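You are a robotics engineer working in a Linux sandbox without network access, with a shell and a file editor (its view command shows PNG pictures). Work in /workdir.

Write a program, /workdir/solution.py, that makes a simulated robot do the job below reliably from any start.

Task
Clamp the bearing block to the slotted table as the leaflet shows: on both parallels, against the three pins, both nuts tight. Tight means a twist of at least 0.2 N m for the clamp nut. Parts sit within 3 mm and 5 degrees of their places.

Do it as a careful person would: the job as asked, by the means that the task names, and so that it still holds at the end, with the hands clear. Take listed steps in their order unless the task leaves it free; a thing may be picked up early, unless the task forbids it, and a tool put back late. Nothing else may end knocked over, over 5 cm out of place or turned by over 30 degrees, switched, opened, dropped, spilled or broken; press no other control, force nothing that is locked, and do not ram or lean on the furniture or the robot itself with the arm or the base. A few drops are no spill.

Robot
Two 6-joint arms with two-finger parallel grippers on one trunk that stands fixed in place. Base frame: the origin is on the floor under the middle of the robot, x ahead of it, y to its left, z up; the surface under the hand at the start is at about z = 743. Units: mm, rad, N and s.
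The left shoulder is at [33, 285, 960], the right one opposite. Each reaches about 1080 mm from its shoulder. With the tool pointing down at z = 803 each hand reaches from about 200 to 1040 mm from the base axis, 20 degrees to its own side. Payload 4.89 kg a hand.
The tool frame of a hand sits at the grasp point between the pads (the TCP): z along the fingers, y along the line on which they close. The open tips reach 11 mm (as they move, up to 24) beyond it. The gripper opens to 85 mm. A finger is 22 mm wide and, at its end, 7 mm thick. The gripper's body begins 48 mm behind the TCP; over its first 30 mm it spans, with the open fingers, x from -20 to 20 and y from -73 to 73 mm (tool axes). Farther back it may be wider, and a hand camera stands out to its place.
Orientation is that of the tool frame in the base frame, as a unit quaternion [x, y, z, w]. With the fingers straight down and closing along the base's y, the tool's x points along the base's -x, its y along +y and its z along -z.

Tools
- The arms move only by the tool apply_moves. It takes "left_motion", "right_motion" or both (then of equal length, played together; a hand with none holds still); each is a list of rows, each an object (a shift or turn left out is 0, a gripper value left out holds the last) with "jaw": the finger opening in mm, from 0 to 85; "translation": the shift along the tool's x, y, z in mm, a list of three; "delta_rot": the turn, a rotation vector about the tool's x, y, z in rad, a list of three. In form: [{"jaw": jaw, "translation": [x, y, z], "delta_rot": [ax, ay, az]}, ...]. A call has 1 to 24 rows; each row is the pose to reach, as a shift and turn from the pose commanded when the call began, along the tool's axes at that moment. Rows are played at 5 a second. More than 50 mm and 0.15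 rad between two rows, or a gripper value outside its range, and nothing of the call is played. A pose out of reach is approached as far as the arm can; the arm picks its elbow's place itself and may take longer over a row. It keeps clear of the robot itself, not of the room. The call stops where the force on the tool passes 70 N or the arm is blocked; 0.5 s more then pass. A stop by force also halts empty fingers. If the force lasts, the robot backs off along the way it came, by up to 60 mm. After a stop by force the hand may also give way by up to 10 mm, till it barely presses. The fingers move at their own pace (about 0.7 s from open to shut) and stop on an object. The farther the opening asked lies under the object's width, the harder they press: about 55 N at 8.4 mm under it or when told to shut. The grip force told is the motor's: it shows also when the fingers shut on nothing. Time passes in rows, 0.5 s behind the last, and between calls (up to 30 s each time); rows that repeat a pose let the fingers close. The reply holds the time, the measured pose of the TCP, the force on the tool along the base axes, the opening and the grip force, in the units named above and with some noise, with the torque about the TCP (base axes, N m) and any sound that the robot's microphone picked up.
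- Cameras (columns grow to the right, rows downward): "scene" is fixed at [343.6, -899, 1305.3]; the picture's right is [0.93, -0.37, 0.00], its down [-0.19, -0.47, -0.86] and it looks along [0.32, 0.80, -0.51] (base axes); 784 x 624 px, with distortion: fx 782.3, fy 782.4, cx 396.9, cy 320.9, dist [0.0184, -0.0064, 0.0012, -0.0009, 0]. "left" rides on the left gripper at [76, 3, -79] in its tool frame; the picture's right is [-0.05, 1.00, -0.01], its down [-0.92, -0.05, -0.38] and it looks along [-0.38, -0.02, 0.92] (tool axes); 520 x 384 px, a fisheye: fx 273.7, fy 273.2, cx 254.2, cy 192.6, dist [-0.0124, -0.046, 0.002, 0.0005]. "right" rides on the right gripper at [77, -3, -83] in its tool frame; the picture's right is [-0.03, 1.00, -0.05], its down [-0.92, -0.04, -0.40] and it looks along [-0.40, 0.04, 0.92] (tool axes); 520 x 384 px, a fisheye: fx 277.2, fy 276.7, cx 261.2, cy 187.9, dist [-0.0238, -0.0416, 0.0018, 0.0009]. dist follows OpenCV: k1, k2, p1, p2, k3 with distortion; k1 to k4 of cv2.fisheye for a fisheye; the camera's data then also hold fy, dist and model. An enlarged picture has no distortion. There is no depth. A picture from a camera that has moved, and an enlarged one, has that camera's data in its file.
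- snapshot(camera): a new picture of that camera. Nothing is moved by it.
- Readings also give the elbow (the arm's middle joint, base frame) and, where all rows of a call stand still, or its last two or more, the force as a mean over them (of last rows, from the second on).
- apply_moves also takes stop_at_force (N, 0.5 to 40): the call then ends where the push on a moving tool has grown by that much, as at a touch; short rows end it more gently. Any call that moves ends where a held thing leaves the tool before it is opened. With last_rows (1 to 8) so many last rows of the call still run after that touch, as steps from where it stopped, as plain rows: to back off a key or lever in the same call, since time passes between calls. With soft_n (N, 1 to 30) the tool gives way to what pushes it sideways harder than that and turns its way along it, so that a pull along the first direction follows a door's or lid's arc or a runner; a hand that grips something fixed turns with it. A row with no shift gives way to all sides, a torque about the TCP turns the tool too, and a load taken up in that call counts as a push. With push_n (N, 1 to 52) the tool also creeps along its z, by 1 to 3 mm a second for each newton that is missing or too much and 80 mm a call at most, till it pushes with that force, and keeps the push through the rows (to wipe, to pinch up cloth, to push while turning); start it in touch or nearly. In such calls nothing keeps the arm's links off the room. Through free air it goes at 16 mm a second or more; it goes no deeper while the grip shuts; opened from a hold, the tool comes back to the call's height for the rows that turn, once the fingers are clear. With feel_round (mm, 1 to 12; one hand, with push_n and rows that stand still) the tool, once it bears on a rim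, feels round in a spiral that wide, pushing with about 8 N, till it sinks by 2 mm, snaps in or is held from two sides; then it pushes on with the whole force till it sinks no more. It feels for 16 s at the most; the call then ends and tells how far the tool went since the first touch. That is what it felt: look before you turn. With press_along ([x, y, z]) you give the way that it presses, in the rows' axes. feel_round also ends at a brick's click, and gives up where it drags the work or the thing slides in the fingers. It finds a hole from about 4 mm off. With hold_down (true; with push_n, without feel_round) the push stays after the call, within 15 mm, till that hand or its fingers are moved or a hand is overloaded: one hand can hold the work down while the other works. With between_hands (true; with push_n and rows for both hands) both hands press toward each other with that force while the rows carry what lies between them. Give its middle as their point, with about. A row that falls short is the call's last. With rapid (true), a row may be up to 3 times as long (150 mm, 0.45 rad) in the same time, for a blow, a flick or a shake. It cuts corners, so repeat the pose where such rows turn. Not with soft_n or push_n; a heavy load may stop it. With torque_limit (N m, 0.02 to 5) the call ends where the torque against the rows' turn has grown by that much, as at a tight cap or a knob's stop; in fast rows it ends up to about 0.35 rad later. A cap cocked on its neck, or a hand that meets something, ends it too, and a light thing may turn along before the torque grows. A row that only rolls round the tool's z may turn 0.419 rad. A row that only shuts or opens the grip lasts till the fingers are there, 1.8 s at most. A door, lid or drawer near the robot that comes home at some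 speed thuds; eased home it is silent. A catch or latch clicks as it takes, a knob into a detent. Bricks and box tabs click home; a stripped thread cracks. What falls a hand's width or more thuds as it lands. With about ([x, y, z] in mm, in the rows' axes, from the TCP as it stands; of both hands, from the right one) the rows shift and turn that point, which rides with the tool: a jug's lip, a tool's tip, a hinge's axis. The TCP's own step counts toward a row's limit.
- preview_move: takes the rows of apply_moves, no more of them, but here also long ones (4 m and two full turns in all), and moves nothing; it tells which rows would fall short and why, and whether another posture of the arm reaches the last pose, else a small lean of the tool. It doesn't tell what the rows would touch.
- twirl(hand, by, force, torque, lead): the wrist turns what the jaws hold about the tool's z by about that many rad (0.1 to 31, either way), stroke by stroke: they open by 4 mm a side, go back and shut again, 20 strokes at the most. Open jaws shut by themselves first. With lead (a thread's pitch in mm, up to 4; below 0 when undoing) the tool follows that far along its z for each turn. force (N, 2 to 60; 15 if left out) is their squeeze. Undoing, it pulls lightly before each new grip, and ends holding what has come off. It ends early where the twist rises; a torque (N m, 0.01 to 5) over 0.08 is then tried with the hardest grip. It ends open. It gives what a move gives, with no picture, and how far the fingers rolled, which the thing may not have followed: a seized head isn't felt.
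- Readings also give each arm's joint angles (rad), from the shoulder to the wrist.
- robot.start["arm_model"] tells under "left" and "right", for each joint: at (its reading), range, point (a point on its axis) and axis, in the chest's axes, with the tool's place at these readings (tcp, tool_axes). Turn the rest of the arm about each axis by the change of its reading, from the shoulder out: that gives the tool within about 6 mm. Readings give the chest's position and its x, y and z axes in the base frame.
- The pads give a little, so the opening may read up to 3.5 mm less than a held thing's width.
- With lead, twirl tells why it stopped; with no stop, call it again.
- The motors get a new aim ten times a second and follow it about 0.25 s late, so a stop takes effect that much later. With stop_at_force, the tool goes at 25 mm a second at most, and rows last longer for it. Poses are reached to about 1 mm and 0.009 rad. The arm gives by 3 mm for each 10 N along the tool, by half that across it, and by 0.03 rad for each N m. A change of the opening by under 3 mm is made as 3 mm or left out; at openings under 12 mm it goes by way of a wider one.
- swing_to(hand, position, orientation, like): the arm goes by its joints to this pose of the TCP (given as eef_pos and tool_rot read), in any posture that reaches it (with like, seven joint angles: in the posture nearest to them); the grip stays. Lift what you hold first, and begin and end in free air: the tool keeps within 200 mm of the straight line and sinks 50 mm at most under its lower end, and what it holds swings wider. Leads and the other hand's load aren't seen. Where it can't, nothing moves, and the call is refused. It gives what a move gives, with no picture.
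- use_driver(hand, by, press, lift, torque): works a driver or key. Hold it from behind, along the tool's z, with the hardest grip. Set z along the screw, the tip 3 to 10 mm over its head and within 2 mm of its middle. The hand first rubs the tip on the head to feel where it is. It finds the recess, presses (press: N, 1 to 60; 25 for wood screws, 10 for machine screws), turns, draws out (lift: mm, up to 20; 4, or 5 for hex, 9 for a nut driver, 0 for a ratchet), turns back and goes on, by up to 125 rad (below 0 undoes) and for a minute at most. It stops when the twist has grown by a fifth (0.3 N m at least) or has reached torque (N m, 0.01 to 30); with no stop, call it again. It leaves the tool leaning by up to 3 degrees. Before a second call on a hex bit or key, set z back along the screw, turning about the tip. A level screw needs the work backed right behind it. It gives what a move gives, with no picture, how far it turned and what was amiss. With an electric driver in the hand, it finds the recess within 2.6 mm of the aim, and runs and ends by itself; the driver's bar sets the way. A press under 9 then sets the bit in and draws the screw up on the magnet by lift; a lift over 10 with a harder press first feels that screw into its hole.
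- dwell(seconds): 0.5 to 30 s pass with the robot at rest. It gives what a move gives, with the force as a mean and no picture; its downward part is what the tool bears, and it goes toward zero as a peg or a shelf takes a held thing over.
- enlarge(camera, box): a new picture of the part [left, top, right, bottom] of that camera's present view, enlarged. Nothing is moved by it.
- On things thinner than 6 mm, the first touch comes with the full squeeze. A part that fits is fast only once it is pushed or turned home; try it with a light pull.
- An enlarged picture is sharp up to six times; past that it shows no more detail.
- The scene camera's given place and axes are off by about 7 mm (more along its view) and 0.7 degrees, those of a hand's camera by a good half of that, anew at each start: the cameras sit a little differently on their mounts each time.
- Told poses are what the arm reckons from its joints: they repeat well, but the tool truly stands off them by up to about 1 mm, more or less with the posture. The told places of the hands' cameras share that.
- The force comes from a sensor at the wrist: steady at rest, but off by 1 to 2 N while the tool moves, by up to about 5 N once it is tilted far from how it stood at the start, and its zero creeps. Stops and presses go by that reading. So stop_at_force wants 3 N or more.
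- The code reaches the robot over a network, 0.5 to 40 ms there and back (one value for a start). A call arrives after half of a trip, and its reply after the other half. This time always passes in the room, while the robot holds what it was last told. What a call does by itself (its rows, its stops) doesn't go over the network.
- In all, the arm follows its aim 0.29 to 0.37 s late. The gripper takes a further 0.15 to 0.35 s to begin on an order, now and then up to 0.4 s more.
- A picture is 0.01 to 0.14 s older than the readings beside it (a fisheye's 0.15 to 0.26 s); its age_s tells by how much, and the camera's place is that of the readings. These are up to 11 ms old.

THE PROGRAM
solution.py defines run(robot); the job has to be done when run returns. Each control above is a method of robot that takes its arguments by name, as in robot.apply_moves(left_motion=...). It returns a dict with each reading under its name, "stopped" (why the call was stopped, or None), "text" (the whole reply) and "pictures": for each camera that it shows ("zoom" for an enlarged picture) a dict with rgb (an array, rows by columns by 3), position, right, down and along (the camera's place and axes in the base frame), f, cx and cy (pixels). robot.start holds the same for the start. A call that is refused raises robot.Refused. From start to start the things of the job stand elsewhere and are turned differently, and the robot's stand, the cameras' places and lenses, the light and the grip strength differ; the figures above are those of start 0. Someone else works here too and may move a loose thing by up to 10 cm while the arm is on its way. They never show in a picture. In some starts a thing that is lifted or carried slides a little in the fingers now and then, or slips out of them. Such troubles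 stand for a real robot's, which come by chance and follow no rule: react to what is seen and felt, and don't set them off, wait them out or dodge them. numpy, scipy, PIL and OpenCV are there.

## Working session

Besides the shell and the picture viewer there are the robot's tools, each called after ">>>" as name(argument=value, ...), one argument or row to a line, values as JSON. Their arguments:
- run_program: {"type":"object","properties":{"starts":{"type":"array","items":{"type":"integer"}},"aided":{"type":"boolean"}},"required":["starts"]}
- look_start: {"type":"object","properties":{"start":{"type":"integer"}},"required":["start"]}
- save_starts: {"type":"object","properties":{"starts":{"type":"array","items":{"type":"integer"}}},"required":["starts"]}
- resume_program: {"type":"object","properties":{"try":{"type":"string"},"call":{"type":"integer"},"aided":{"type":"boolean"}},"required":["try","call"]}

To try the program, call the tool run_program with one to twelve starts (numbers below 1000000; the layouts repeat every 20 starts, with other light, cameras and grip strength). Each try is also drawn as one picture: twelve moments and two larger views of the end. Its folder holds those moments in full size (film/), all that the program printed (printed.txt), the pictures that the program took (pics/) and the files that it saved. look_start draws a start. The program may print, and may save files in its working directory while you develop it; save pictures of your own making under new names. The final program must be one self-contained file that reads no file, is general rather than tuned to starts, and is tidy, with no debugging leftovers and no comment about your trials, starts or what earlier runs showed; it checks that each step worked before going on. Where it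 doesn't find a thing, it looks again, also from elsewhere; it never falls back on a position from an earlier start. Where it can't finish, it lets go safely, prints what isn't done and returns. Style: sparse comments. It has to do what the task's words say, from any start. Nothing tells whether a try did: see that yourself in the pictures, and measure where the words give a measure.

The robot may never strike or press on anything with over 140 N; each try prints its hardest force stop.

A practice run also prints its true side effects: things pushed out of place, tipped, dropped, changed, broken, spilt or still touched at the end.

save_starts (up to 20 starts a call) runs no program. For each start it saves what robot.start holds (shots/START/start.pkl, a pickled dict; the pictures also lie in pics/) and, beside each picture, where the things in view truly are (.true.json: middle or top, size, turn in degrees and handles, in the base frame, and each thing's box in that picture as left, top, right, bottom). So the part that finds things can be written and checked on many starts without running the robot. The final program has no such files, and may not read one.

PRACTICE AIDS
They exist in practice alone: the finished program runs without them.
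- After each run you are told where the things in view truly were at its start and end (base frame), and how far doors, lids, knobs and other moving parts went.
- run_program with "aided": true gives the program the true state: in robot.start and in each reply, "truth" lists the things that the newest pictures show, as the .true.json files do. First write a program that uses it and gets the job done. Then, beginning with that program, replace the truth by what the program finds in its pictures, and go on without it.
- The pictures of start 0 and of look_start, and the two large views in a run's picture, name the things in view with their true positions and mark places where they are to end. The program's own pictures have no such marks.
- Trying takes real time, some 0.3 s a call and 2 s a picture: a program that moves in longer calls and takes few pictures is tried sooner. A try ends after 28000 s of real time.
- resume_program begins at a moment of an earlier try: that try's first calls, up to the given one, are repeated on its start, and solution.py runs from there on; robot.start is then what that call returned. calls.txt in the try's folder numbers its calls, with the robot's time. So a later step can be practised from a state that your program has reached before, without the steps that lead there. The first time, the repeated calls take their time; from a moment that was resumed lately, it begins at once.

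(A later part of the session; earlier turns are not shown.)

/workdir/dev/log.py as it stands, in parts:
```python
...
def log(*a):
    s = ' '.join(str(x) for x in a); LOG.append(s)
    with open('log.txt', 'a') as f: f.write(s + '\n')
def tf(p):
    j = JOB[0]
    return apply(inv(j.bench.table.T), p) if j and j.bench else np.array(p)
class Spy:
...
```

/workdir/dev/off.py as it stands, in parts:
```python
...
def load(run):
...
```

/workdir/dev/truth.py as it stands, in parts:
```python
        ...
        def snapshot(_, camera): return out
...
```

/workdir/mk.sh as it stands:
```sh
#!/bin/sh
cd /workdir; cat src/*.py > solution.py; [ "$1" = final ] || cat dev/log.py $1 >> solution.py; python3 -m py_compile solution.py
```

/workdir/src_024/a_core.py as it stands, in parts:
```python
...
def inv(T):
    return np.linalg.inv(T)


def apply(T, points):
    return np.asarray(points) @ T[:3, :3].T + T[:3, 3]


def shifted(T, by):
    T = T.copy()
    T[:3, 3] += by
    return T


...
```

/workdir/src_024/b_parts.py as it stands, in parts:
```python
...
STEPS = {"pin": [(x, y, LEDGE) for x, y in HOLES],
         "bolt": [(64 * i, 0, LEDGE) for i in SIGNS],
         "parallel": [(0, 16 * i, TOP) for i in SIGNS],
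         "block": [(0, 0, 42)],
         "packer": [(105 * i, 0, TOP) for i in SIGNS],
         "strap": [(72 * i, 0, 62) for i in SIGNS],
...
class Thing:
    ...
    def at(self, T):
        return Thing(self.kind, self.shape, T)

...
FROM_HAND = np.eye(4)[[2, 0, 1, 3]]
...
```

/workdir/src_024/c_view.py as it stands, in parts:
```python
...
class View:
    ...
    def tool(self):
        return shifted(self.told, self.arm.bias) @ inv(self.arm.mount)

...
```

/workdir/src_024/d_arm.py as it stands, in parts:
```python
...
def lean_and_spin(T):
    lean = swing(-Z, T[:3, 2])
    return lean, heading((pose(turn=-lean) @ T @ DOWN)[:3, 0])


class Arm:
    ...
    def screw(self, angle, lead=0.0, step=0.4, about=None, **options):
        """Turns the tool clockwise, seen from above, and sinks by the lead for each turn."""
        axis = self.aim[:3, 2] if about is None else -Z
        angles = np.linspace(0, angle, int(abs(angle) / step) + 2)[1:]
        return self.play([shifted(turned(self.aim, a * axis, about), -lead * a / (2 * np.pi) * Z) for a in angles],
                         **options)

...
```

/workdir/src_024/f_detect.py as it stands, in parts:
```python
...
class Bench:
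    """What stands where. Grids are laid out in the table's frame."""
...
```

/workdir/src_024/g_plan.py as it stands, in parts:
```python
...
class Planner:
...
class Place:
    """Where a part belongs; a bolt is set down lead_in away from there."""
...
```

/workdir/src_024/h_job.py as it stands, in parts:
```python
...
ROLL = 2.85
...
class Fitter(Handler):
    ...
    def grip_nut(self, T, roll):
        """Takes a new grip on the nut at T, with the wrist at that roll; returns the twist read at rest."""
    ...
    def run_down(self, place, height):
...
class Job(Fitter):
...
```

```bash
cd /workdir && L=runs/028_start83/log.txt; grep TABLE $L; n=$(grep -n "TAKE strap" $L | head -1 | cut -d: -f1); tail -n +$n $L | grep -v "tighten\|grip_nut\|set_jaw<grip \|look_from\|VERIFY \(pin\|par\|block\)" | sed 's/  */ /g' | cut -c1-210 | uniq
```

```text
TABLE scale 0.956 [688.9  76.5 730.8] yaw -83.8
TAKE strap left cost 7 [ -58.7 -138.4 5.7] -> [-68.8 0.0 59.3] lean 0/0 open 39/39 t=555
#313 take<take l [ -37.5 -103.2 135.9] F [-0.7 0.3 -0.4] M0.01 o 39.2 
#314 take<take l [ -60.8 -138.3 122.2] F [-0.5 -0.3 0.1] M0.03 o 39.2 
#315 take<take l 7 [ -61.3 -138.1 48.5] F [-1.3 0.0 -0.1] M0.05 o 39.2 
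 TRUTH block+0 [-1.5 0.3]; packer+1 [-0.4 -0.6]; packer-1 [ 0.2 -0.2]
 fit63 locate strap d [ 0.6 -0.7 0.0] r [ 0.0 0.0 -0.0] score 0.98 at [ -58.1 -139.1 5.7]
#317 take<take l 7 [ -61.3 -138.1 26.4] F [-0.6 -0.2 0.0] M0.03 o 39.2 
 TRUTH block+0 [-1.5 0.3]; packer+1 [-0.4 -0.6]; packer-1 [ 0.2 -0.2]
 fit64 locate strap d [ 0.0 -0.2 0.0] r [0.0 0.0 0.0] score 0.95 at [ -58.1 -139.3 5.7]
 TRUTH HELD strap [ 0.8 0.1 -0.4]; block+0 [-1.5 0.3]; packer+1 [-0.4 -0.6]; packer-1 [ 0.2 -0.2]
 fit65 in_hand strap d [ 0.0 -0.3 0.0] r [-0.0 0.0 -0.0] score 0.97 at 
#321 lift<mount l 30 [ -61.4 -138.4 50.8] F [-0.6 0.2 -2.5] M0.01 o 22.9 
#322 hover<sight l [-72.4 -1.3 124.0] F [-0.7 -0.3 -1.2] M0.04 o 22.9 
 TRUTH HELD strap [0.9 0.1 0.1]; block+0 [-1.5 0.3]; packer+1 [-0.4 -0.6]; packer-1 [ 0.2 -0.2]
 fit66 in_hand strap d [-0.0 -0.0 0.0] r [ 0.0 -0.0 -0.0] score 0.89 at 
 fit67 sight table d [ 0.3 -0.6 0.0] r [ 0.0 0.0 -0.1] score 0.87 at 
#324 lower<seat l 6 [-71.5 -1.6 108.2] F [-1.0 0.1 -1.6] M0.04 o 22.9 
#325 lower<seat l 6 [-71.5 -1.1 86.3] F [-0.9 -0.4 0.3] M0.05 o 22.9 TOUCH
#326 set_jaw<let_go l [-71.5 -1.1 86.3] F [-1.3 0.0 0.2] M0.04 o 38.7 
#327 let_go<mount l [-71.3 -1.6 118.2] F [-0.5 -0.6 -0.6] M0.02 o 38.7 
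 TRUTH block+0 [-1.5 0.3]; packer+1 [-0.4 -0.6]; packer-1 [ 0.2 -0.2]; strap-1 [-0.3 -1.5]
 fit68 locate strap d [ 0.0 -0.3 0.0] r [ 0.0 0.0 -0.0] score 0.90 at [-68.1 -1.6 65.0]
PLACED strap [ 0.7 -1.6] -0.0 s0.90
TAKE strap right cost 13 [ 286.9 -101.4 5.7] -> [68.8 0.0 59.3] lean 0/0 open 39/39 t=584
#329 use<take l [-258.9 -312.9 318.8] F [-0.7 -0.2 0.3] M0.02 o 38.7 
#330 take<take r [285.2 -99.0 122.2] F [-0.6 -1.5 -0.1] M-0.02 o 38.5 
#331 take<take r 7 [285.4 -98.5 48.4] F [-0.8 -0.7 -0.2] M0.00 o 38.5 
 TRUTH block+0 [-1.5 0.3]; packer+1 [-0.4 -0.6]; packer-1 [ 0.2 -0.2]; strap-1 [-0.3 -1.5]
 fit69 locate strap d [-0.6 0.4 0.0] r [0.0 0.0 0.1] score 0.92 at [ 286.4 -101.1 5.7]
#333 take<take r 7 [285.5 -98.4 26.7] F [-1.5 -1.6 -0.2] M0.00 o 38.5 
 TRUTH block+0 [-1.5 0.3]; packer+1 [-0.4 -0.6]; packer-1 [ 0.2 -0.2]; strap-1 [-0.3 -1.5]
 fit70 locate strap d [ 0.2 -0.1 0.0] r [ 0.0 0.0 -0.1] score 0.88 at [ 286.5 -101.2 5.7]
 TRUTH HELD strap [ 0.4 -0.4 -0.4]; block+0 [-1.5 0.3]; packer+1 [-0.4 -0.6]; packer-1 [ 0.2 -0.2]; strap-1 [-0.3 -1.5]
 fit71 in_hand strap d [ 0.0 -0.6 -0.0] r [-0.0 -0.0 -0.0] score 0.84 at 
#337 lift<mount r 30 [285.3 -98.6 51.3] F [-0.5 -0.8 -2.0] M-0.02 o 22.9 
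#338 hover<sight r [ 71.8 0.8 124.4] F [-0.6 -0.8 -1.4] M-0.02 o 22.9 
 TRUTH HELD strap [0.6 0.7 0.3]; block+0 [-1.5 0.3]; packer+1 [-0.4 -0.6]; packer-1 [ 0.2 -0.2]; strap-1 [-0.3 -1.5]
 fit72 in_hand strap d [ 0.1 0.1 -0.0] r [-0.0 0.0 -0.0] score 0.88 at 
 fit73 sight table d [ 0.1 -0.6 0.0] r [0.0 0.0 0.0] score 0.78 at 
#340 lower<seat r 6 [ 72.5 -0.1 108.1] F [-0.5 -0.5 -1.2] M0.01 o 22.9 
#341 lower<seat r 6 [72.1 0.6 86.3] F [-0.9 -0.5 0.2] M0.01 o 22.9 TOUCH
#342 set_jaw<let_go r [72.1 0.6 86.3] F [-0.7 -0.8 -0.2] M-0.01 o 38.7 
#343 let_go<mount r [ 72.3 0.4 118.0] F [-1.2 -0.8 -1.0] M-0.02 o 38.7 
 TRUTH block+0 [-1.5 0.3]; packer+1 [-0.4 -0.6]; packer-1 [ 0.2 -0.2]; strap+1 [0.1 0.7]; strap-1 [-0.3 -1.5]
 fit74 locate strap d [-0.8 0.3 0.0] r [ 0.0 0.0 -0.4] score 0.89 at [68.2 0.1 65.0]
PLACED strap [-0.6 0.1] -0.4 s0.89
 TRUTH block+0 [-1.5 0.3]; packer+1 [-0.4 -0.6]; packer-1 [ 0.2 -0.2]; strap+1 [0.1 0.7]; strap-1 [-0.3 -1.5]
INSPECT e6
 VERIFY strap [ 0.1 -1.2] -0.1 v69% s0.78 
 VERIFY strap [0.1 1.0] -0.2 v69% s0.80 
 VERIFY packer [-0.2 0.1] -0.0 v48% s0.81 
 VERIFY packer [0.4 0.2] 0.2 v49% s0.80 
 VERIFY bolt [-0.5 -0.5] 0.0 v20% s0.62 
 VERIFY bolt [0.5 0.2] 0.0 v20% s0.65 
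TAKE nut left cost 10 [-359.4 -16.0 6.7] -> [-61.2 0.0 70.7] lean 0/0 open 43/43 t=636
#359 take<take l [-359.8 -16.2 122.3] F [-0.6 -0.7 -0.5] M0.02 o 43.1 
#360 take<take l [-359.8 -16.2 122.2] F [-0.6 -0.8 -0.4] M0.03 o 43.1 
#361 take<take l 7 [-359.7 -16.1 50.0] F [-1.1 -0.2 0.3] M0.02 o 43.1 
 TRUTH block+0 [-1.5 0.3]; packer+1 [-0.4 -0.6]; packer-1 [ 0.2 -0.2]; strap+1 [0.1 0.7]; strap-1 [-0.3 -1.5]
 fit75 locate nut d [0.3 0.1 0.0] r [ 0.0 0.0 -0.0] score 0.94 at [-359.1 -15.9 6.7]
 fit76 locate nut d [1.4 2.0 0.0] r [ 0.0 0.0 -0.0] score 0.58 at [-358.0 -14.0 6.7]
#363 take<take l 7 [-358.7 -15.7 27.8] F [-0.6 0.0 0.4] M0.04 o 43.1 
 TRUTH block+0 [-1.5 0.3]; packer+1 [-0.4 -0.6]; packer-1 [ 0.2 -0.2]; strap+1 [0.1 0.7]; strap-1 [-0.3 -1.5]
 fit77 locate nut d [-0.2 0.1 0.0] r [ 0.0 0.0 -0.0] score 0.96 at [-359.3 -15.9 6.7]
 fit78 locate nut d [1.0 2.3 0.0] r [ 0.0 0.0 -0.0] score 0.58 at [-358.1 -13.7 6.7]
 TRUTH HELD nut [ 1.5 -0.1 -0.5]; block+0 [-1.5 0.3]; packer+1 [-0.4 -0.6]; packer-1 [ 0.2 -0.2]; strap+1 [0.1 0.7]; strap-1 [-0.3 -1.5]
 fit79 in_hand nut d [-0.3 -0.3 0.0] r [-0.0 -0.0 -0.0] score 1.00 at 
#367 lift<mount l 30 [-358.6 -16.0 52.1] F [-0.5 -0.7 -1.4] M0.02 o 26.4 
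#368 hover<sight l [-62.1 -1.2 125.5] F [-0.8 -0.3 -0.5] M0.03 o 26.4 
 TRUTH HELD nut [1.0 0.3 0.1]; block+0 [-1.5 0.3]; packer+1 [-0.4 -0.6]; packer-1 [ 0.2 -0.2]; strap+1 [0.1 0.7]; strap-1 [-0.3 -1.5]
 fit80 in_hand nut d [ 0.0 0.0 -0.0] r [0.0 0.0 0.0] score 0.86 at 
 fit81 sight table d [-0.1 0.1 0.0] r [ 0.0 0.0 -0.1] score 0.70 at 
#370 lower<set_nut l 6 [-62.7 -0.3 109.1] F [-0.7 -0.5 -0.5] M0.04 o 26.4 
#371 lower<set_nut l 6 [-62.7 -0.1 106.0] F [-0.6 -1.1 0.3] M0.03 o 26.4 TOUCH
#372 screw<set_nut l {'torque_limit': 0.25} [-61.9 -1.0 105.5] F [-0.8 -0.1 -0.5] M0.03 o 26.4 
#373 set_nut<mount l 4 [-61.8 -1.1 105.8] F [-0.8 -1.1 -1.4] M0.04 o 26.4 TOUCH
#374 centre_nut<set_nut l 15 [-60.5 -0.8 105.8] F [-3.3 0.4 -0.8] M0.02 o 26.4 
#379 screw<run_down l {'torque_limit': 0.25} [-61.8 0.1 104.8] F [-3.0 0.0 -0.4] M0.03 o 26.4 
#384 screw<run_down l {'torque_limit': 0.25} [-61.1 0.3 103.3] F [-2.7 0.4 -0.2] M0.03 o 26.8 
#389 screw<run_down l {'torque_limit': 0.25} [-61.4 0.1 102.6] F [-1.9 0.1 0.0] M0.02 o 26.8 
#394 screw<run_down l {'torque_limit': 0.25} [-61.7 0.5 101.8] F [-2.8 -0.5 0.2] M0.04 o 26.8 
#399 screw<run_down l {'torque_limit': 0.25} [-61.8 0.3 100.9] F [-3.7 -0.4 0.5] M0.04 o 26.4 
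#404 screw<run_down l {'torque_limit': 0.25} [-61.5 -0.2 99.3] F [-1.6 -0.6 0.4] M0.04 o 26.4 
#409 screw<run_down l {'torque_limit': 0.25} [-62.0 -0.0 99.0] F [-4.2 0.8 1.6] M0.20 o 26.8 
#410 screw<run_down l {'torque_limit': 0.25} [-62.1 -0.0 98.9] F [-2.1 0.3 0.1] M-0.38 o 26.8 TWIST
#415 set_jaw<let_go l [-62.0 -0.2 98.9] F [-0.3 -0.3 -0.5] M0.03 o 42.9 
#416 let_go<mount l [-62.2 -0.3 131.0] F [-0.6 -0.3 -0.2] M0.01 o 42.9 
 TRUTH block+0 [-1.5 0.3]; nut-1 [-1.7 -0.1]; packer+1 [-0.4 -0.6]; packer-1 [ 0.2 -0.2]; strap+1 [0.1 0.7]; strap-1 [-0.3 -1.5]
 fit82 locate nut d [-0.3 -0.5 0.0] r [ 0.0 0.0 -0.0] score 0.93 at [-62.4 -0.5 77.4]
PLACED nut [-1.3 -0.5] s0.93
TAKE nut right cost 11 [287.2 4.6 6.7] -> [61.2 0.0 70.7] lean 0/0 open 43/43 t=787
#418 use<take l [-259.4 -311.7 320.8] F [-0.4 -1.2 0.2] M0.02 o 42.9 
#419 use<take l [-259.2 -311.6 320.7] F [-0.5 -1.1 0.1] M0.02 o 42.9 
#420 take<take r [288.3 4.6 122.3] F [-0.1 -1.4 0.1] M-0.02 o 42.9 
#421 take<take r 7 [288.4 5.1 50.0] F [-0.4 -1.1 0.0] M0.00 o 42.9 
 TRUTH block+0 [-1.5 0.3]; nut-1 [-1.7 -0.1]; packer+1 [-0.4 -0.6]; packer-1 [ 0.2 -0.2]; strap+1 [0.1 0.7]; strap-1 [-0.3 -1.5]
 fit83 locate nut d [-1.3 0.1 0.0] r [ 0.0 0.0 -0.0] score 0.10 at [285.9 4.7 6.7]
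 fit84 locate nut d [ 1.3 -0.1 0.0] r [ 0.0 0.0 -0.0] score 0.09 at [288.5 4.6 6.7]
TROUBLE the nut is no longer where it was
#423 search<recover r [287.6 4.7 122.5] F [-0.1 -1.1 0.1] M-0.01 o 42.9 
 TRUTH block+0 [-1.5 0.3]; nut-1 [-1.7 -0.1]; packer+1 [-0.4 -0.6]; packer-1 [ 0.2 -0.2]; strap+1 [0.1 0.7]; strap-1 [-0.3 -1.5]
DETECT e7 1s nut [346 21 7] up1.00 0.90 missing []
TAKE nut right cost 12 [345.8 21.2 6.7] -> [61.2 0.0 70.7] lean 0/0 open 43/43 t=815
#436 take<take r [345.1 24.5 124.6] F [-0.4 -1.0 -0.9] M-0.01 o 42.9 
#437 take<take r [346.1 21.4 122.2] F [-0.3 -1.4 0.5] M-0.01 o 42.9 
#438 take<take r 7 [346.1 21.5 49.2] F [-0.6 -1.0 -0.9] M0.00 o 42.9 
 TRUTH block+0 [-1.5 0.3]; nut-1 [-1.7 -0.1]; packer+1 [-0.4 -0.6]; packer-1 [ 0.2 -0.2]; strap+1 [0.1 0.7]; strap-1 [-0.3 -1.5]
 fit85 locate nut d [ 0.3 -0.5 0.0] r [ 0.0 0.0 -0.0] score 0.97 at [346.1 20.7 6.7]
 fit86 locate nut d [1.5 1.6 0.0] r [ 0.0 0.0 -0.0] score 0.59 at [347.3 22.7 6.7]
#440 take<take r 7 [346.7 21.3 28.1] F [-0.9 -1.0 -0.2] M-0.01 o 42.9 
 TRUTH block+0 [-1.5 0.3]; nut-1 [-1.7 -0.1]; packer+1 [-0.4 -0.6]; packer-1 [ 0.2 -0.2]; strap+1 [0.1 0.7]; strap-1 [-0.3 -1.5]
 fit87 locate nut d [0.1 0.1 0.0] r [ 0.0 0.0 -0.0] score 0.97 at [346.3 20.8 6.7]
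 fit88 locate nut d [1.4 2.3 0.0] r [ 0.0 0.0 -0.0] score 0.59 at [347.5 23.0 6.7]
 TRUTH HELD nut [ 0.9 0.1 -0.5]; block+0 [-1.5 0.3]; nut-1 [-1.7 -0.1]; packer+1 [-0.4 -0.6]; packer-1 [ 0.2 -0.2]; strap+1 [0.1 0.7]; strap-1 [-0.3 -1.5]
 fit89 in_hand nut d [ 0.1 -0.5 -0.0] r [-0.0 0.0 0.0] score 0.98 at 
#444 lift<mount r 30 [346.5 21.1 52.0] F [-0.9 -1.5 -1.8] M-0.03 o 26.8 
#445 hover<sight r [ 61.6 -0.7 125.5] F [-0.6 -0.9 -0.2] M-0.02 o 26.8 
 TRUTH HELD nut [ 0.1 1.2 -0.3]; block+0 [-1.5 0.3]; nut-1 [-1.7 -0.1]; packer+1 [-0.4 -0.6]; packer-1 [ 0.2 -0.2]; strap+1 [0.1 0.7]; strap-1 [-0.3 -1.5]
 fit90 in_hand nut d [ 0.1 -0.0 0.0] r [-0.0 -0.0 -0.0] score 0.87 at 
 fit91 sight table d [ 0.0 0.4 -0.0] r [0.0 0.0 0.1] score 0.86 at 
#447 lower<set_nut r 6 [ 61.1 0.2 109.1] F [-0.4 -1.5 -0.3] M0.01 o 26.8 
#448 lower<set_nut r 6 [ 60.8 -0.2 106.6] F [-1.1 -0.6 0.5] M-0.01 o 26.8 TOUCH
#449 screw<set_nut r {'torque_limit': 0.25} [ 61.7 -0.1 106.0] F [-0.6 -0.9 0.5] M-0.02 o 26.8 
#450 screw<set_nut r {'torque_limit': 0.25} [ 62.1 -0.1 105.9] F [-1.9 -0.9 0.2] M0.00 o 26.8 
#451 set_nut<mount r 4 [ 62.0 -0.3 106.2] F [-0.7 -1.8 -1.0] M-0.02 o 26.8 TOUCH
#452 centre_nut<set_nut r 15 [ 61.6 0.3 105.9] F [-2.9 -0.8 0.4] M-0.04 o 26.8 
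#457 screw<run_down r {'torque_limit': 0.25} [ 61.1 0.2 105.1] F [-3.2 -1.4 1.0] M-0.01 o 26.8 
#462 screw<run_down r {'torque_limit': 0.25} [ 61.3 -0.2 104.2] F [-3.6 -0.1 0.5] M-0.01 o 26.4 
#467 screw<run_down r {'torque_limit': 0.25} [ 61.1 0.2 102.8] F [-1.8 -1.0 -0.2] M-0.04 o 26.4 
#472 screw<run_down r {'torque_limit': 0.25} [ 61.4 -0.2 101.6] F [-1.0 -0.4 0.1] M-0.02 o 26.8 
#477 screw<run_down r {'torque_limit': 0.25} [ 60.9 -0.3 100.4] F [-2.3 -0.8 0.1] M-0.04 o 26.8 
#482 screw<run_down r {'torque_limit': 0.25} [61.3 0.6 99.6] F [-2.8 -2.0 -0.3] M-0.01 o 26.8 
#487 screw<run_down r {'torque_limit': 0.25} [59.2 -0.8 99.5] F [-0.8 -0.8 -0.6] M-0.19 o 26.4 TWIST
#492 screw<shift_nut r [59.1 -0.6 98.8] F [-0.7 0.1 0.0] M-0.03 o 26.8 
#493 screw<shift_nut r [59.2 -0.6 98.9] F [-0.8 0.6 0.1] M-0.01 o 26.8 
#494 centre_nut<shift_nut r 15 [61.3 -0.3 98.9] F [-1.3 0.0 0.1] M-0.02 o 26.8 
#499 screw<run_down r {'torque_limit': 0.25} [60.9 -1.1 98.8] F [-2.0 -1.2 -0.4] M-0.17 o 26.8 TWIST
#506 set_jaw<let_go r [60.6 -1.2 98.5] F [-0.6 -0.6 -0.4] M-0.02 o 43.1 
#507 let_go<mount r [ 60.7 -1.6 131.5] F [-1.1 -1.5 -0.8] M-0.03 o 43.1 
 TRUTH block+0 [-1.5 0.3]; nut+1 [-0.4 -0.4]; nut-1 [-1.7 -0.1]; packer+1 [-0.4 -0.6]; packer-1 [ 0.2 -0.2]; strap+1 [ 0.9 -1.4]; strap-1 [-0.3 -1.5]
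 fit92 locate nut d [0.3 0.6 0.0] r [ 0.0 0.0 -0.0] score 0.87 at [61.0 -0.7 77.4]
PLACED nut [-0.2 -0.7] s0.87
 TRUTH block+0 [-1.5 0.3]; nut+1 [-0.4 -0.4]; nut-1 [-1.7 -0.1]; packer+1 [-0.4 -0.6]; packer-1 [ 0.2 -0.2]; strap+1 [ 0.9 -1.4]; strap-1 [-0.3 -1.5]
INSPECT e8
 VERIFY nut [-0.7 0.1] 0.0 v68% s0.90 
 VERIFY nut [-0.4 -0.2] 0.0 v67% s0.91 
 VERIFY strap [ 0.5 -0.6] 0.5 v48% s0.73 
 VERIFY strap [ 1.6 -0.7] 0.2 v47% s0.65 
 VERIFY packer [-0.1 -0.1] 0.0 v47% s0.79 
 VERIFY packer [0.4 0.4] 0.3 v49% s0.80 
 VERIFY bolt [-0.5 -0.5] 0.0 v8% s0.00 
 VERIFY bolt [0.5 0.2] 0.0 v8% s0.00 
#523 use<withdraw l [-257.7 -313.5 318.3] F [ 0.4 -0.3 -0.5] M0.03 o 85.1 
```

```bash
cd /workdir && cat > dev/strap.py <<'E'
import sys,glob,re,numpy as np
def vec(l,k=0): return np.array([float(x) for x in re.findall(r'\[(.*?)\]',l)[k].split()])
for run in sorted(sum((glob.glob('runs/%s*/log.txt'%a) for a in sys.argv[1:]),[])):
    L=[l.strip() for l in open(run)]
    t=[i for i,l in enumerate(L) if l.startswith('TAKE nut')]
    if not t: continue
    pre=[vec(l) for l in L[:t[0]] if l.startswith('VERIFY strap')][-2:]
    post=[vec(l) for l in L[t[-1]:] if l.startswith('VERIFY strap')][-2:]
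    sh=[]
    for i,l in enumerate(L):
        if 'centre_nut<shift_nut' in l: sh.append('%+d:%.1f'%(np.sign(vec(l)[0]),(vec(l)-vec(L[i-1]))[0]))
    if len(pre)==len(post)==2: print(run.split('/')[1],'pre',[p[0] for p in np.array(pre).tolist()],'post',[p[0] for p in np.array(post).tolist()],'shifts',sh)
E
timeout 60 python3 dev/strap.py 011 012 013 014 015 021 023 028; cat dev/resume.py; cat v/resume.txt; grep -n "" runs/028_start83/calls.txt | sed -n '484,495p'
```

```text
013_start41 pre [0.5, 0.3] post [0.5, 0.5] shifts []
013_start43 pre [-0.7, -0.2] post [-0.4, -0.3] shifts []
013_start44 pre [-0.7, 1.1] post [-0.3, 0.6] shifts []
013_start46 pre [-0.8, -0.1] post [-0.7, -0.7] shifts []
014_start47 pre [0.7, -0.4] post [0.7, -0.2] shifts []
014_start48 pre [-0.3, 0.2] post [-0.3, 0.9] shifts []
014_start49 pre [0.3, 0.2] post [-0.2, 0.0] shifts []
014_start51 pre [0.3, -0.4] post [0.4, -0.5] shifts []
014_start52 pre [0.5, -0.4] post [-0.0, -0.6] shifts []
015_start53 pre [0.7, 0.4] post [1.7, 0.3] shifts []
015_start54 pre [-0.4, 0.8] post [0.3, 0.5] shifts []
015_start55 pre [-0.4, -0.5] post [-0.3, -0.8] shifts []
021_start59 pre [-0.4, 0.1] post [-0.2, -0.4] shifts []
021_start60 pre [-0.2, 0.1] post [-0.2, 0.0] shifts []
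021_start61 pre [0.4, 0.4] post [0.3, 0.2] shifts []
021_start62 pre [0.0, -0.4] post [0.2, -0.5] shifts []
021_start76 pre [-0.0, 0.7] post [-0.0, 0.5] shifts []
021_start78 pre [0.8, 0.2] post [0.5, 0.5] shifts []
023_start63 pre [0.2, 0.1] post [0.1, -0.1] shifts []
023_start64 pre [-0.7, 0.5] post [-0.6, 0.4] shifts []
023_start65 pre [0.4, -0.1] post [0.4, 0.3] shifts []
023_start66 pre [-0.4, 0.0] post [-0.4, 0.0] shifts []
023_start67 pre [-0.0, 0.3] post [0.2, 0.5] shifts ['+1:1.3']
023_start68 pre [-0.7, 0.1] post [-0.1, 1.6] shifts []
028_start83 pre [0.1, 0.1] post [0.5, 1.6] shifts ['+1:2.1']


# ======== dev: resume from a logged event (v/resume.txt: run event arm [search])
def survey(self):
    run, e, hand, *more = open('/workdir/v/resume.txt').read().split()
    d = pickle.load(open('/workdir/runs/%s/dev.pkl' % run, 'rb')); e = int(e)
    arms = {a.name: a for a in self.arms}
    for n, a in arms.items(): a.fix, a.bias, a.mount = d['arms'][n]; a.aim = a.tool; a.mounts = [a.mount] * 50
    self.arm = arms[hand]
    def view(n):
        v = d['views'][n]; t = v['told']; a = arms[v['arm']]; keep = a.reading; a.reading = dict(keep); a.reading[a.name + '_opening'] = v['opening']
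        w = View(dict(rgb=cv2.imdecode(v['png'], 1), right=t[:3, 0], down=t[:3, 1], along=t[:3, 2], position=t[:3, 3], f=v['focal'][0], fy=v['focal'][1], cx=v['centre'][0] + .5, cy=v['centre'][1] + .5, model=v['model'], dist=v['dist']), a)
        a.reading = keep; w.n = len(VIEWS); VIEWS.append(v); return w
    T, s, L, _ = d['bench']; B = self.bench = Bench(T, s, L @ inv(FROM_HAND)); self.planner = Planner(B, self.arms)
    _detect(B, [view(n) for n in d['events'][0][1]]); B.things = []
    places = [Place(B, k, *p) for k, ps in STEPS.items() for p in ps]
    Job.places = property(lambda self: places, lambda self, v: None)
    for k, P, p in d['events'][e][2]:
        t = Thing(k, B.shapes[k], P, 0.8); t.place = None if p is None else places[p]; B.things.append(t)
    good = [ev for ev in d['events'][:e] if ev[0] == 'verify' and len([1 for k, P, p in ev[2] if k in STEPS]) == 14 and all(p is not None for k, P, p in ev[2] if B.over_table(P[:3, 3]))]
    for ev in good[:1] + good[-1:]:
        self.records.append(([view(n) for n in ev[1]], B.others()[:3] + [places[p].thing for k, P, p in ev[2] if p is not None and places[p].thing]))
    if more: self.width = 30; self.recover(Dropped('resumed'))
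Job.survey = survey
_spy = Spy.__init__
def spy(self, robot):
    _spy(self, robot); old = pickle.load(open('/workdir/runs/%s/dev.pkl' % open('/workdir/v/resume.txt').read().split()[0], 'rb'))['start']
    self.start = {**old, **robot.start, 'pictures': old['pictures'], 'arm_model': old['arm_model']}
Spy.__init__ = spy
021_start78 8 right
484:484 945.6 s apply_moves
485:485 949.1 s apply_moves
486:486 950.9 s apply_moves
487:487 956.5 s apply_moves
488:488 958.3 s apply_moves
489:489 959.1 s apply_moves
490:490 960.7 s apply_moves
491:491 962.5 s apply_moves
492:492 963.6 s apply_moves
493:493 965.0 s apply_moves
494:494 966.4 s apply_moves
495:495 968.0 s apply_moves
```

```bash
cd /workdir && cat > dev/snug.py <<'E'


# ======== dev: follow the strap while a nut draws up (resume, aided)
def run(robot):
    d = pickle.load(open('/workdir/runs/028_start83/dev.pkl', 'rb')); T0[0] = time.time()
    spy = Spy(robot); spy.start = {**d['start'], **robot.start, 'pictures': d['start']['pictures'], 'arm_model': d['start']['arm_model']}
    first = spy.start; spy.start = d['start']; j = Job(spy)
    for a in j.arms: a.reading = first; a.fix, a.bias, a.mount = d['arms'][a.name]; a.aim = a.tool; a.mounts = [a.mount] * 50
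    T, s, L, _ = d['bench']; B = j.bench = Bench(T, s, L @ inv(FROM_HAND)); j.planner = Planner(B, j.arms)
    arm = j.arm = j.arms[1]; place = Place(B, 'nut', *STEPS['nut'][0]); j.width = 28 * s
    j.held = place.model.at(inv(arm.tool) @ place.T)
    box = min((t for t in robot.snapshot(camera='scene')['truth'] if 'strap' in t['name']), key=lambda t: t['centre'][1])['box']
    cx, cy = (box[0] + box[2]) // 2, (box[1] + box[3]) // 2
    def note(name):
        out = robot.enlarge(camera='scene', box=[cx - 60, cy - 48, cx + 60, cy + 48])
        row = [min((t for t in out['truth'] if k in t['name']), key=lambda t: t['centre'][1], default=None) for k in ('strap', 'clamp nut', 'bolt')]
        print(name, 'tool', tf(arm.tool[:3, 3]), 'roll %.1f' % arm.roll, 'M%.2f' % arm.twist, *['%s %s %s t%s' % ((tf(t['centre']))[:2], t['box'], t['yaw'], t['tilt']) for t in row[:2] if t])
    def watch(obj, name):
        f = getattr(obj, name)
        def g(*a, **k):
            r = f(*a, **k); note(name); return r
        setattr(obj, name, g)
    watch(arm, 'screw'); watch(j, 'centre_nut'); watch(arm, 'grip')
    note('start'); j.run_down(place, 0.3)
E
sh mk.sh dev/snug.py
```

```text
(no output)
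```

>>> resume_program(
  try="028_start83",
  call=482,
  aided=true,
)

```text
start 83: the program crashed; ended at 943 s after 1 calls; force stops 0; side effects: ts nut is still touched; picture: runs/029_start83/film.png
truly, at the start (base frame, mm): bearing block middle [794.0, -234.0, 741.0], turned 18.0 degrees; stop pin middle [636.0, 373.0, 751.0], turned -134.0 degrees; stop pin middle [648.0, 302.0, 751.0], turned -103.0 degrees; stop pin middle [693.0, 261.0, 751.0], turned 79.0 degrees; tee bolt middle [566.0, 264.0, 764.0], turned -106.0 degrees; ground parallel middle [827.0, 242.0, 738.0], turned -99.0 degrees; stepped packer middle [837.0, 333.0, 752.0], turned 19.0 degrees; slotted strap middle [544.0, 120.0, 737.0], turned 84.0 degrees; tee bolt middle [757.0, -182.0, 764.0], turned -95.0 degrees; ground parallel middle [588.0, 5.0, 738.0], turned 63.0 degrees; stepped packer middle [572.0, -78.0, 752.0], turned -109.0 degrees; slotted strap middle [618.0, -219.0, 737.0], turned 31.0 degrees; clamp nut middle [634.0, 433.0, 738.0], turned 18.0 degrees; clamp nut middle [723.0, -208.0, 738.0], turned 178.0 degrees; dowel block middle [744.0, 313.0, 742.0], turned -48.0 degrees; die spring middle [715.0, -409.0, 757.0], turned -109.0 degrees
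truly, at the end (base frame, mm): bearing block middle [689.0, 78.0, 781.0], turned 96.0 degrees; stop pin middle [721.0, 53.0, 764.0], turned -130.0 degrees; stop pin middle [715.0, 107.0, 764.0], turned -127.0 degrees; stop pin middle [701.0, 128.0, 764.0], turned 78.0 degrees; tee bolt middle [682.0, 139.0, 777.0], turned -85.0 degrees; ground parallel middle [703.0, 79.0, 764.0], turned 96.0 degrees; stepped packer middle [678.0, 176.0, 779.0], turned 96.0 degrees; slotted strap middle [680.0, 145.0, 796.0], turned 97.0 degrees; tee bolt middle [695.0, 15.0, 777.0], turned -87.0 degrees; ground parallel middle [673.0, 75.0, 764.0], turned 96.0 degrees; stepped packer middle [699.0, -23.0, 779.0], turned -84.0 degrees; slotted strap middle [696.0, 9.0, 796.0], turned -84.0 degrees; clamp nut middle [682.0, 139.0, 808.0], turned 113.0 degrees; clamp nut middle [695.0, 15.0, 809.0], turned -99.0 degrees; leaflet middle [1004.0, 33.0, 864.0], turned -83.0 degrees; dowel block middle [744.0, 313.0, 742.0], turned -48.0 degrees
Traceback (most recent call last):
  File "solution.py", line 2109, in run
    box = min((t for t in robot.snapshot(camera='scene')['truth'] if 'strap' in t['name']), key=lambda t: t['centre'][1])['box']
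          ~~~~~~~~~~~~~~~~~~~~~~~~~~~~~~~~~~~~~~~~~~~~~~~~~~~~~~~~~~~~~~~~~~~~~~~~~~~~~~~~~~~~~~~~~~~~~~~~~~~~~~~~~~~~~~~^^^^^^^
KeyError: 'box'
```

```bash
cd /workdir && timeout 30 python3 - <<'E'
s=open('dev/snug.py').read()
a=s.index("    box = min("); b=s.index("    def note")
s=s[:a]+'''    c = d['start']['pictures']['scene']; q = apply(T, (72 * s, 0, 68 * s)) - c['position']
    cx, cy = (int(c[k] + c['f'] * (q @ c[n]) / (q @ c['along'])) for k, n in (('cx', 'right'), ('cy', 'down')))
'''+s[b:]
s=s.replace("'%s %s %s t%s' % ((tf(t['centre']))[:2], t['box'], t['yaw'], t['tilt'])","'%s %s t%s' % ((tf(t['centre']))[:2], t['yaw'], t.get('tilt'))")
s=s.replace("        out = robot.enlarge(camera='scene', box=[cx - 60, cy - 48, cx + 60, cy + 48])","        robot.enlarge(camera='scene', box=[cx - 60, cy - 48, cx + 60, cy + 48]); out = robot.snapshot(camera='scene')")
open('dev/snug.py','w').write(s)
E
sh mk.sh dev/snug.py
```

```text
(no output)
```

>>> resume_program(
  try="028_start83",
  call=482,
  aided=true,
)

```text
start 83: the program ran to its end; ended at 986 s after 59 calls; force stops 0; side effects: ts nut is still touched; picture: runs/030_start83/film.png
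truly, at the start (base frame, mm): bearing block middle [794.0, -234.0, 741.0], turned 18.0 degrees; stop pin middle [636.0, 373.0, 751.0], turned -134.0 degrees; stop pin middle [648.0, 302.0, 751.0], turned -103.0 degrees; stop pin middle [693.0, 261.0, 751.0], turned 79.0 degrees; tee bolt middle [566.0, 264.0, 764.0], turned -106.0 degrees; ground parallel middle [827.0, 242.0, 738.0], turned -99.0 degrees; stepped packer middle [837.0, 333.0, 752.0], turned 19.0 degrees; slotted strap middle [544.0, 120.0, 737.0], turned 84.0 degrees; tee bolt middle [757.0, -182.0, 764.0], turned -95.0 degrees; ground parallel middle [588.0, 5.0, 738.0], turned 63.0 degrees; stepped packer middle [572.0, -78.0, 752.0], turned -109.0 degrees; slotted strap middle [618.0, -219.0, 737.0], turned 31.0 degrees; clamp nut middle [634.0, 433.0, 738.0], turned 18.0 degrees; clamp nut middle [723.0, -208.0, 738.0], turned 178.0 degrees; dowel block middle [744.0, 313.0, 742.0], turned -48.0 degrees; die spring middle [715.0, -409.0, 757.0], turned -109.0 degrees
truly, at the end (base frame, mm): bearing block middle [689.0, 78.0, 781.0], turned 96.0 degrees; stop pin middle [721.0, 53.0, 764.0], turned -130.0 degrees; stop pin middle [715.0, 107.0, 764.0], turned -127.0 degrees; tee bolt middle [682.0, 139.0, 777.0], turned -85.0 degrees; ground parallel middle [703.0, 79.0, 764.0], turned 96.0 degrees; stepped packer middle [678.0, 176.0, 779.0], turned 96.0 degrees; slotted strap middle [680.0, 145.0, 796.0], turned 97.0 degrees; tee bolt middle [695.0, 16.0, 777.0], turned -87.0 degrees; ground parallel middle [673.0, 75.0, 764.0], turned 96.0 degrees; stepped packer middle [699.0, -23.0, 779.0], turned -84.0 degrees; slotted strap middle [696.0, 7.0, 796.0], turned -84.0 degrees; clamp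 nut middle [682.0, 139.0, 808.0], turned 113.0 degrees; clamp nut middle [695.0, 16.0, 808.0], turned 6.0 degrees; leaflet middle [1004.0, 33.0, 864.0], turned -83.0 degrees; dowel block middle [744.0, 313.0, 742.0], turned -48.0 degrees; die spring middle [715.0, -409.0, 757.0], turned -109.0 degrees
start tool [61.2  0.1 99.5] roll 2.9 M-0.01 [67.8 -0.2] -84.0 t0 [61.8 -0.5] -99.0 t1
screw tool [60.9  0.6 99.1] roll -2.8 M-0.01 [67.8 -0.2] -84.0 t0 [60.8 -0.4] -99.0 t0
grip tool [60.9  0.6 99.2] roll -2.8 M-0.03 [67.8 -0.2] -84.0 t0 [60.8 -0.4] -99.0 t0
screw tool [57.7 -1.6 99.0] roll 1.1 M-0.19 [68.7 -1.3] -84.0 t0 [58.8 -0.2] 38.0 t0
screw tool [57.8 -1.4 98.9] roll 2.9 M-0.04 [68.7 -1.3] -84.0 t0 [58.8 -0.2] 38.0 t0
grip tool [59.0 -0.3 99.3] roll 2.9 M0.01 [68.7 -1.3] -84.0 t0 [58.8 -0.2] 38.0 t0
screw tool [58.7 -0.5 99.4] roll 1.9 M-0.05 [68.7 -1.3] -84.0 t0 [58.7 -1.2] 95.0 t0
screw tool [57.5 -1.1 99.2] roll 0.3 M-0.04 [68.7 -1.3] -84.0 t0 [57.7 -1.1] -178.0 t0
centre_nut tool [60.6 -0.1 99.3] roll 0.3 M-0.06 [68.7 -1.3] -84.0 t0 [60.8 -0.4] -179.0 t0
screw tool [61.4  0.3 98.2] roll -2.9 M-0.02 [68.7 -1.3] -84.0 t0 [60.8 -0.4] -179.0 t0
grip tool [61.4  0.3 98.4] roll -2.9 M-0.02 [68.7 -1.3] -84.0 t0 [61.8 -0.5] -179.0 t0
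screw tool [61.4 -1.8 98.3] roll -0.3 M-0.19 [69.8 -0.4] -84.0 t0 [60.8 -0.4] 36.0 t0
screw tool [61.3 -1.8 98.2] roll -0.2 M0.13 [69.8 -0.4] -84.0 t0 [60.8 -0.4] 30.0 t0
screw tool [61.2 -1.8 98.2] roll -0.1 M0.28 [69.8 -0.4] -84.0 t0 [60.8 -0.4] 23.0 t0
screw tool [61.0 -1.8 98.1] roll 0.0 M0.24 [69.8 -0.4] -84.0 t0 [60.8 -0.4] 17.0 t0
screw tool [61.0 -1.9 98.1] roll 0.1 M0.35 [69.8 -0.4] -84.0 t0 [60.8 -0.4] 12.0 t0
screw tool [60.9 -1.7 98.1] roll 0.3 M0.42 [69.8 -0.4] -84.0 t0 [60.8 -0.4] 8.0 t0
screw tool [60.9 -1.7 98.1] roll 0.3 M0.46 [69.8 -0.4] -84.0 t0 [60.8 -0.4] 6.0 t0
```

```bash
cd /workdir && timeout 30 python3 - <<'E'
s=open('dev/snug.py').read()
a=s.index("    c = d['start']")
s=s[:a]+'''    def note(name):
        out = robot.snapshot(camera='scene'); R = T[:3, :3]
        row = [min((t for t in out['truth'] if k in t['name']), key=lambda t: t['centre'][1], default=None) for k in ('strap', 'clamp nut')]
        print(name, tf(arm.tool[:3, 3]), 'r%.1f' % arm.roll, 'lean', (1000 * lean_and_spin(arm.tool)[0] @ R)[:2], 'aim', (1000 * lean_and_spin(arm.aim)[0] @ R)[:2], 'F', arm.reading['right_force'] @ R, 'cM', (100 * (arm.reading['right_torque'] @ R)).round().astype(int),
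              *['%s' % ((tf(t['centre']))[:2]) for t in row if t], row[1]['yaw'], row[1].get('tilt'))
    exec(open('/workdir/v/exp.py').read(), {**globals(), **locals()})
'''
open('dev/snug.py','w').write(s)
E
cat > v/exp.py <<'E'
note('start')
j.grip_nut(shifted(place.T, 0.3 * Z), -ROLL); note('grip')
for i in range(13):
    st = arm.screw(0.4, 1.2, 0.2, torque_limit=0.25); note('screw')
    if st or arm.twist > 0.25: break
E
sh mk.sh dev/snug.py
```

```text
(no output)
```

>>> resume_program(
  try="028_start83",
  call=482,
  aided=true,
)

```text
start 83: the program ran to its end; ended at 965 s after 28 calls; force stops 0; side effects: ts nut is still touched; picture: runs/031_start83/film.png
truly, at the start (base frame, mm): bearing block middle [794.0, -234.0, 741.0], turned 18.0 degrees; stop pin middle [636.0, 373.0, 751.0], turned -134.0 degrees; stop pin middle [648.0, 302.0, 751.0], turned -103.0 degrees; stop pin middle [693.0, 261.0, 751.0], turned 79.0 degrees; tee bolt middle [566.0, 264.0, 764.0], turned -106.0 degrees; ground parallel middle [827.0, 242.0, 738.0], turned -99.0 degrees; stepped packer middle [837.0, 333.0, 752.0], turned 19.0 degrees; slotted strap middle [544.0, 120.0, 737.0], turned 84.0 degrees; tee bolt middle [757.0, -182.0, 764.0], turned -95.0 degrees; ground parallel middle [588.0, 5.0, 738.0], turned 63.0 degrees; stepped packer middle [572.0, -78.0, 752.0], turned -109.0 degrees; slotted strap middle [618.0, -219.0, 737.0], turned 31.0 degrees; clamp nut middle [634.0, 433.0, 738.0], turned 18.0 degrees; clamp nut middle [723.0, -208.0, 738.0], turned 178.0 degrees; dowel block middle [744.0, 313.0, 742.0], turned -48.0 degrees; die spring middle [715.0, -409.0, 757.0], turned -109.0 degrees
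truly, at the end (base frame, mm): bearing block middle [689.0, 78.0, 781.0], turned 96.0 degrees; stop pin middle [721.0, 53.0, 764.0], turned -130.0 degrees; stop pin middle [715.0, 107.0, 764.0], turned -127.0 degrees; stop pin middle [701.0, 128.0, 764.0], turned 78.0 degrees; tee bolt middle [682.0, 139.0, 777.0], turned -85.0 degrees; ground parallel middle [703.0, 79.0, 764.0], turned 96.0 degrees; stepped packer middle [678.0, 176.0, 779.0], turned 96.0 degrees; slotted strap middle [680.0, 145.0, 796.0], turned 97.0 degrees; tee bolt middle [695.0, 18.0, 777.0], turned -84.0 degrees; ground parallel middle [673.0, 75.0, 764.0], turned 96.0 degrees; stepped packer middle [699.0, -23.0, 779.0], turned -84.0 degrees; slotted strap middle [696.0, 8.0, 796.0], turned -84.0 degrees; clamp nut middle [682.0, 139.0, 808.0], turned 113.0 degrees; clamp nut middle [695.0, 18.0, 808.0], turned 13.0 degrees; leaflet middle [1004.0, 33.0, 864.0], turned -83.0 degrees; dowel block middle [744.0, 313.0, 742.0], turned -48.0 degrees
start [61.2  0.1 99.5] r2.9 lean [-5.8 -1.5] aim [-5.8 -1.5] F [ 1.7 -3.0 -0.3] cM [ 4 -4 -1] [67.8 -0.2] [61.8 -0.5] -99.0 1
grip [60.8  0.7 98.8] r-2.9 lean [8.1 3.7] aim [-0.0 -0.0] F [ 0.8 -1.8 -0.8] cM [27 17 -2] [67.8 -0.2] [60.8 -0.4] -99.0 0
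screw [61.3  0.6 98.7] r-2.5 lean [10.2 -0.4] aim [-0.0 -0.0] F [ 2.8 -1.1 -0.3] cM [14 29 -1] [67.8 -0.2] [60.8 -0.4] -122.0 0
screw [61.0  0.7 98.7] r-2.1 lean [8.0 2.9] aim [-0.0 -0.0] F [ 1.3 -0.9  0.4] cM [15 18 -2] [67.8 -0.2] [59.8 -0.3] -145.0 0
screw [61.5 -0.0 98.8] r-1.6 lean [8.4 1.2] aim [-0.0 -0.0] F [ 2.1 -2.1  0.0] cM [20 19 -1] [67.8 -0.2] [59.8 -0.3] -168.0 0
screw [61.4 -0.0 98.8] r-1.3 lean [5.8 2.5] aim [-0.0 -0.0] F [ 1.1 -3.1  0.0] cM [-1 11  1] [67.8 -0.2] [59.8 -0.3] 169.0 1
screw [61.3 -0.5 98.8] r-0.8 lean [ 2.7 -0.7] aim [-0.0 -0.0] F [ 2.2 -5.7 -0.1] cM [15 -3  1] [68.8 -0.3] [59.8 -0.3] 146.0 1
screw [60.6 -0.9 98.6] r-0.5 lean [1.9 0.7] aim [-0.0 -0.0] F [ 0.8 -6.0  0.3] cM [-1 -1  3] [68.8 -0.3] [59.8 -0.3] 123.0 1
screw [59.7 -1.0 98.6] r-0.0 lean [ 6.5 -3.2] aim [-0.0 -0.0] F [-1.0 -8.1  0.1] cM [5 2 4] [68.8 -0.3] [58.8 -0.2] 100.0 1
screw [59.1 -1.4 98.7] r0.4 lean [ 3.7 -4.3] aim [-0.0 -0.0] F [-5.8 -6.8  0.1] cM [ 17 -21  10] [68.8 -0.3] [58.8 -0.2] 78.0 0
screw [58.6 -1.4 98.6] r0.7 lean [ 1.4 -2.5] aim [-0.0 -0.0] F [-4.4 -6.2 -0.1] cM [-1  1 14] [68.8 -0.3] [58.8 -0.2] 55.0 0
screw [58.2 -1.3 98.7] r1.1 lean [ 1.8 -0.9] aim [-0.0 -0.0] F [-7.7 -2.8  0.6] cM [-10 -14  21] [68.8 -0.3] [58.8 -0.2] 33.0 0
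screw [58.7 -0.7 98.4] r1.5 lean [3.4 7.5] aim [3.4 7.5] F [-0.0  0.7 -0.1] cM [ 7 14  9] [68.8 -0.3] [58.8 -0.2] 13.0 0
```

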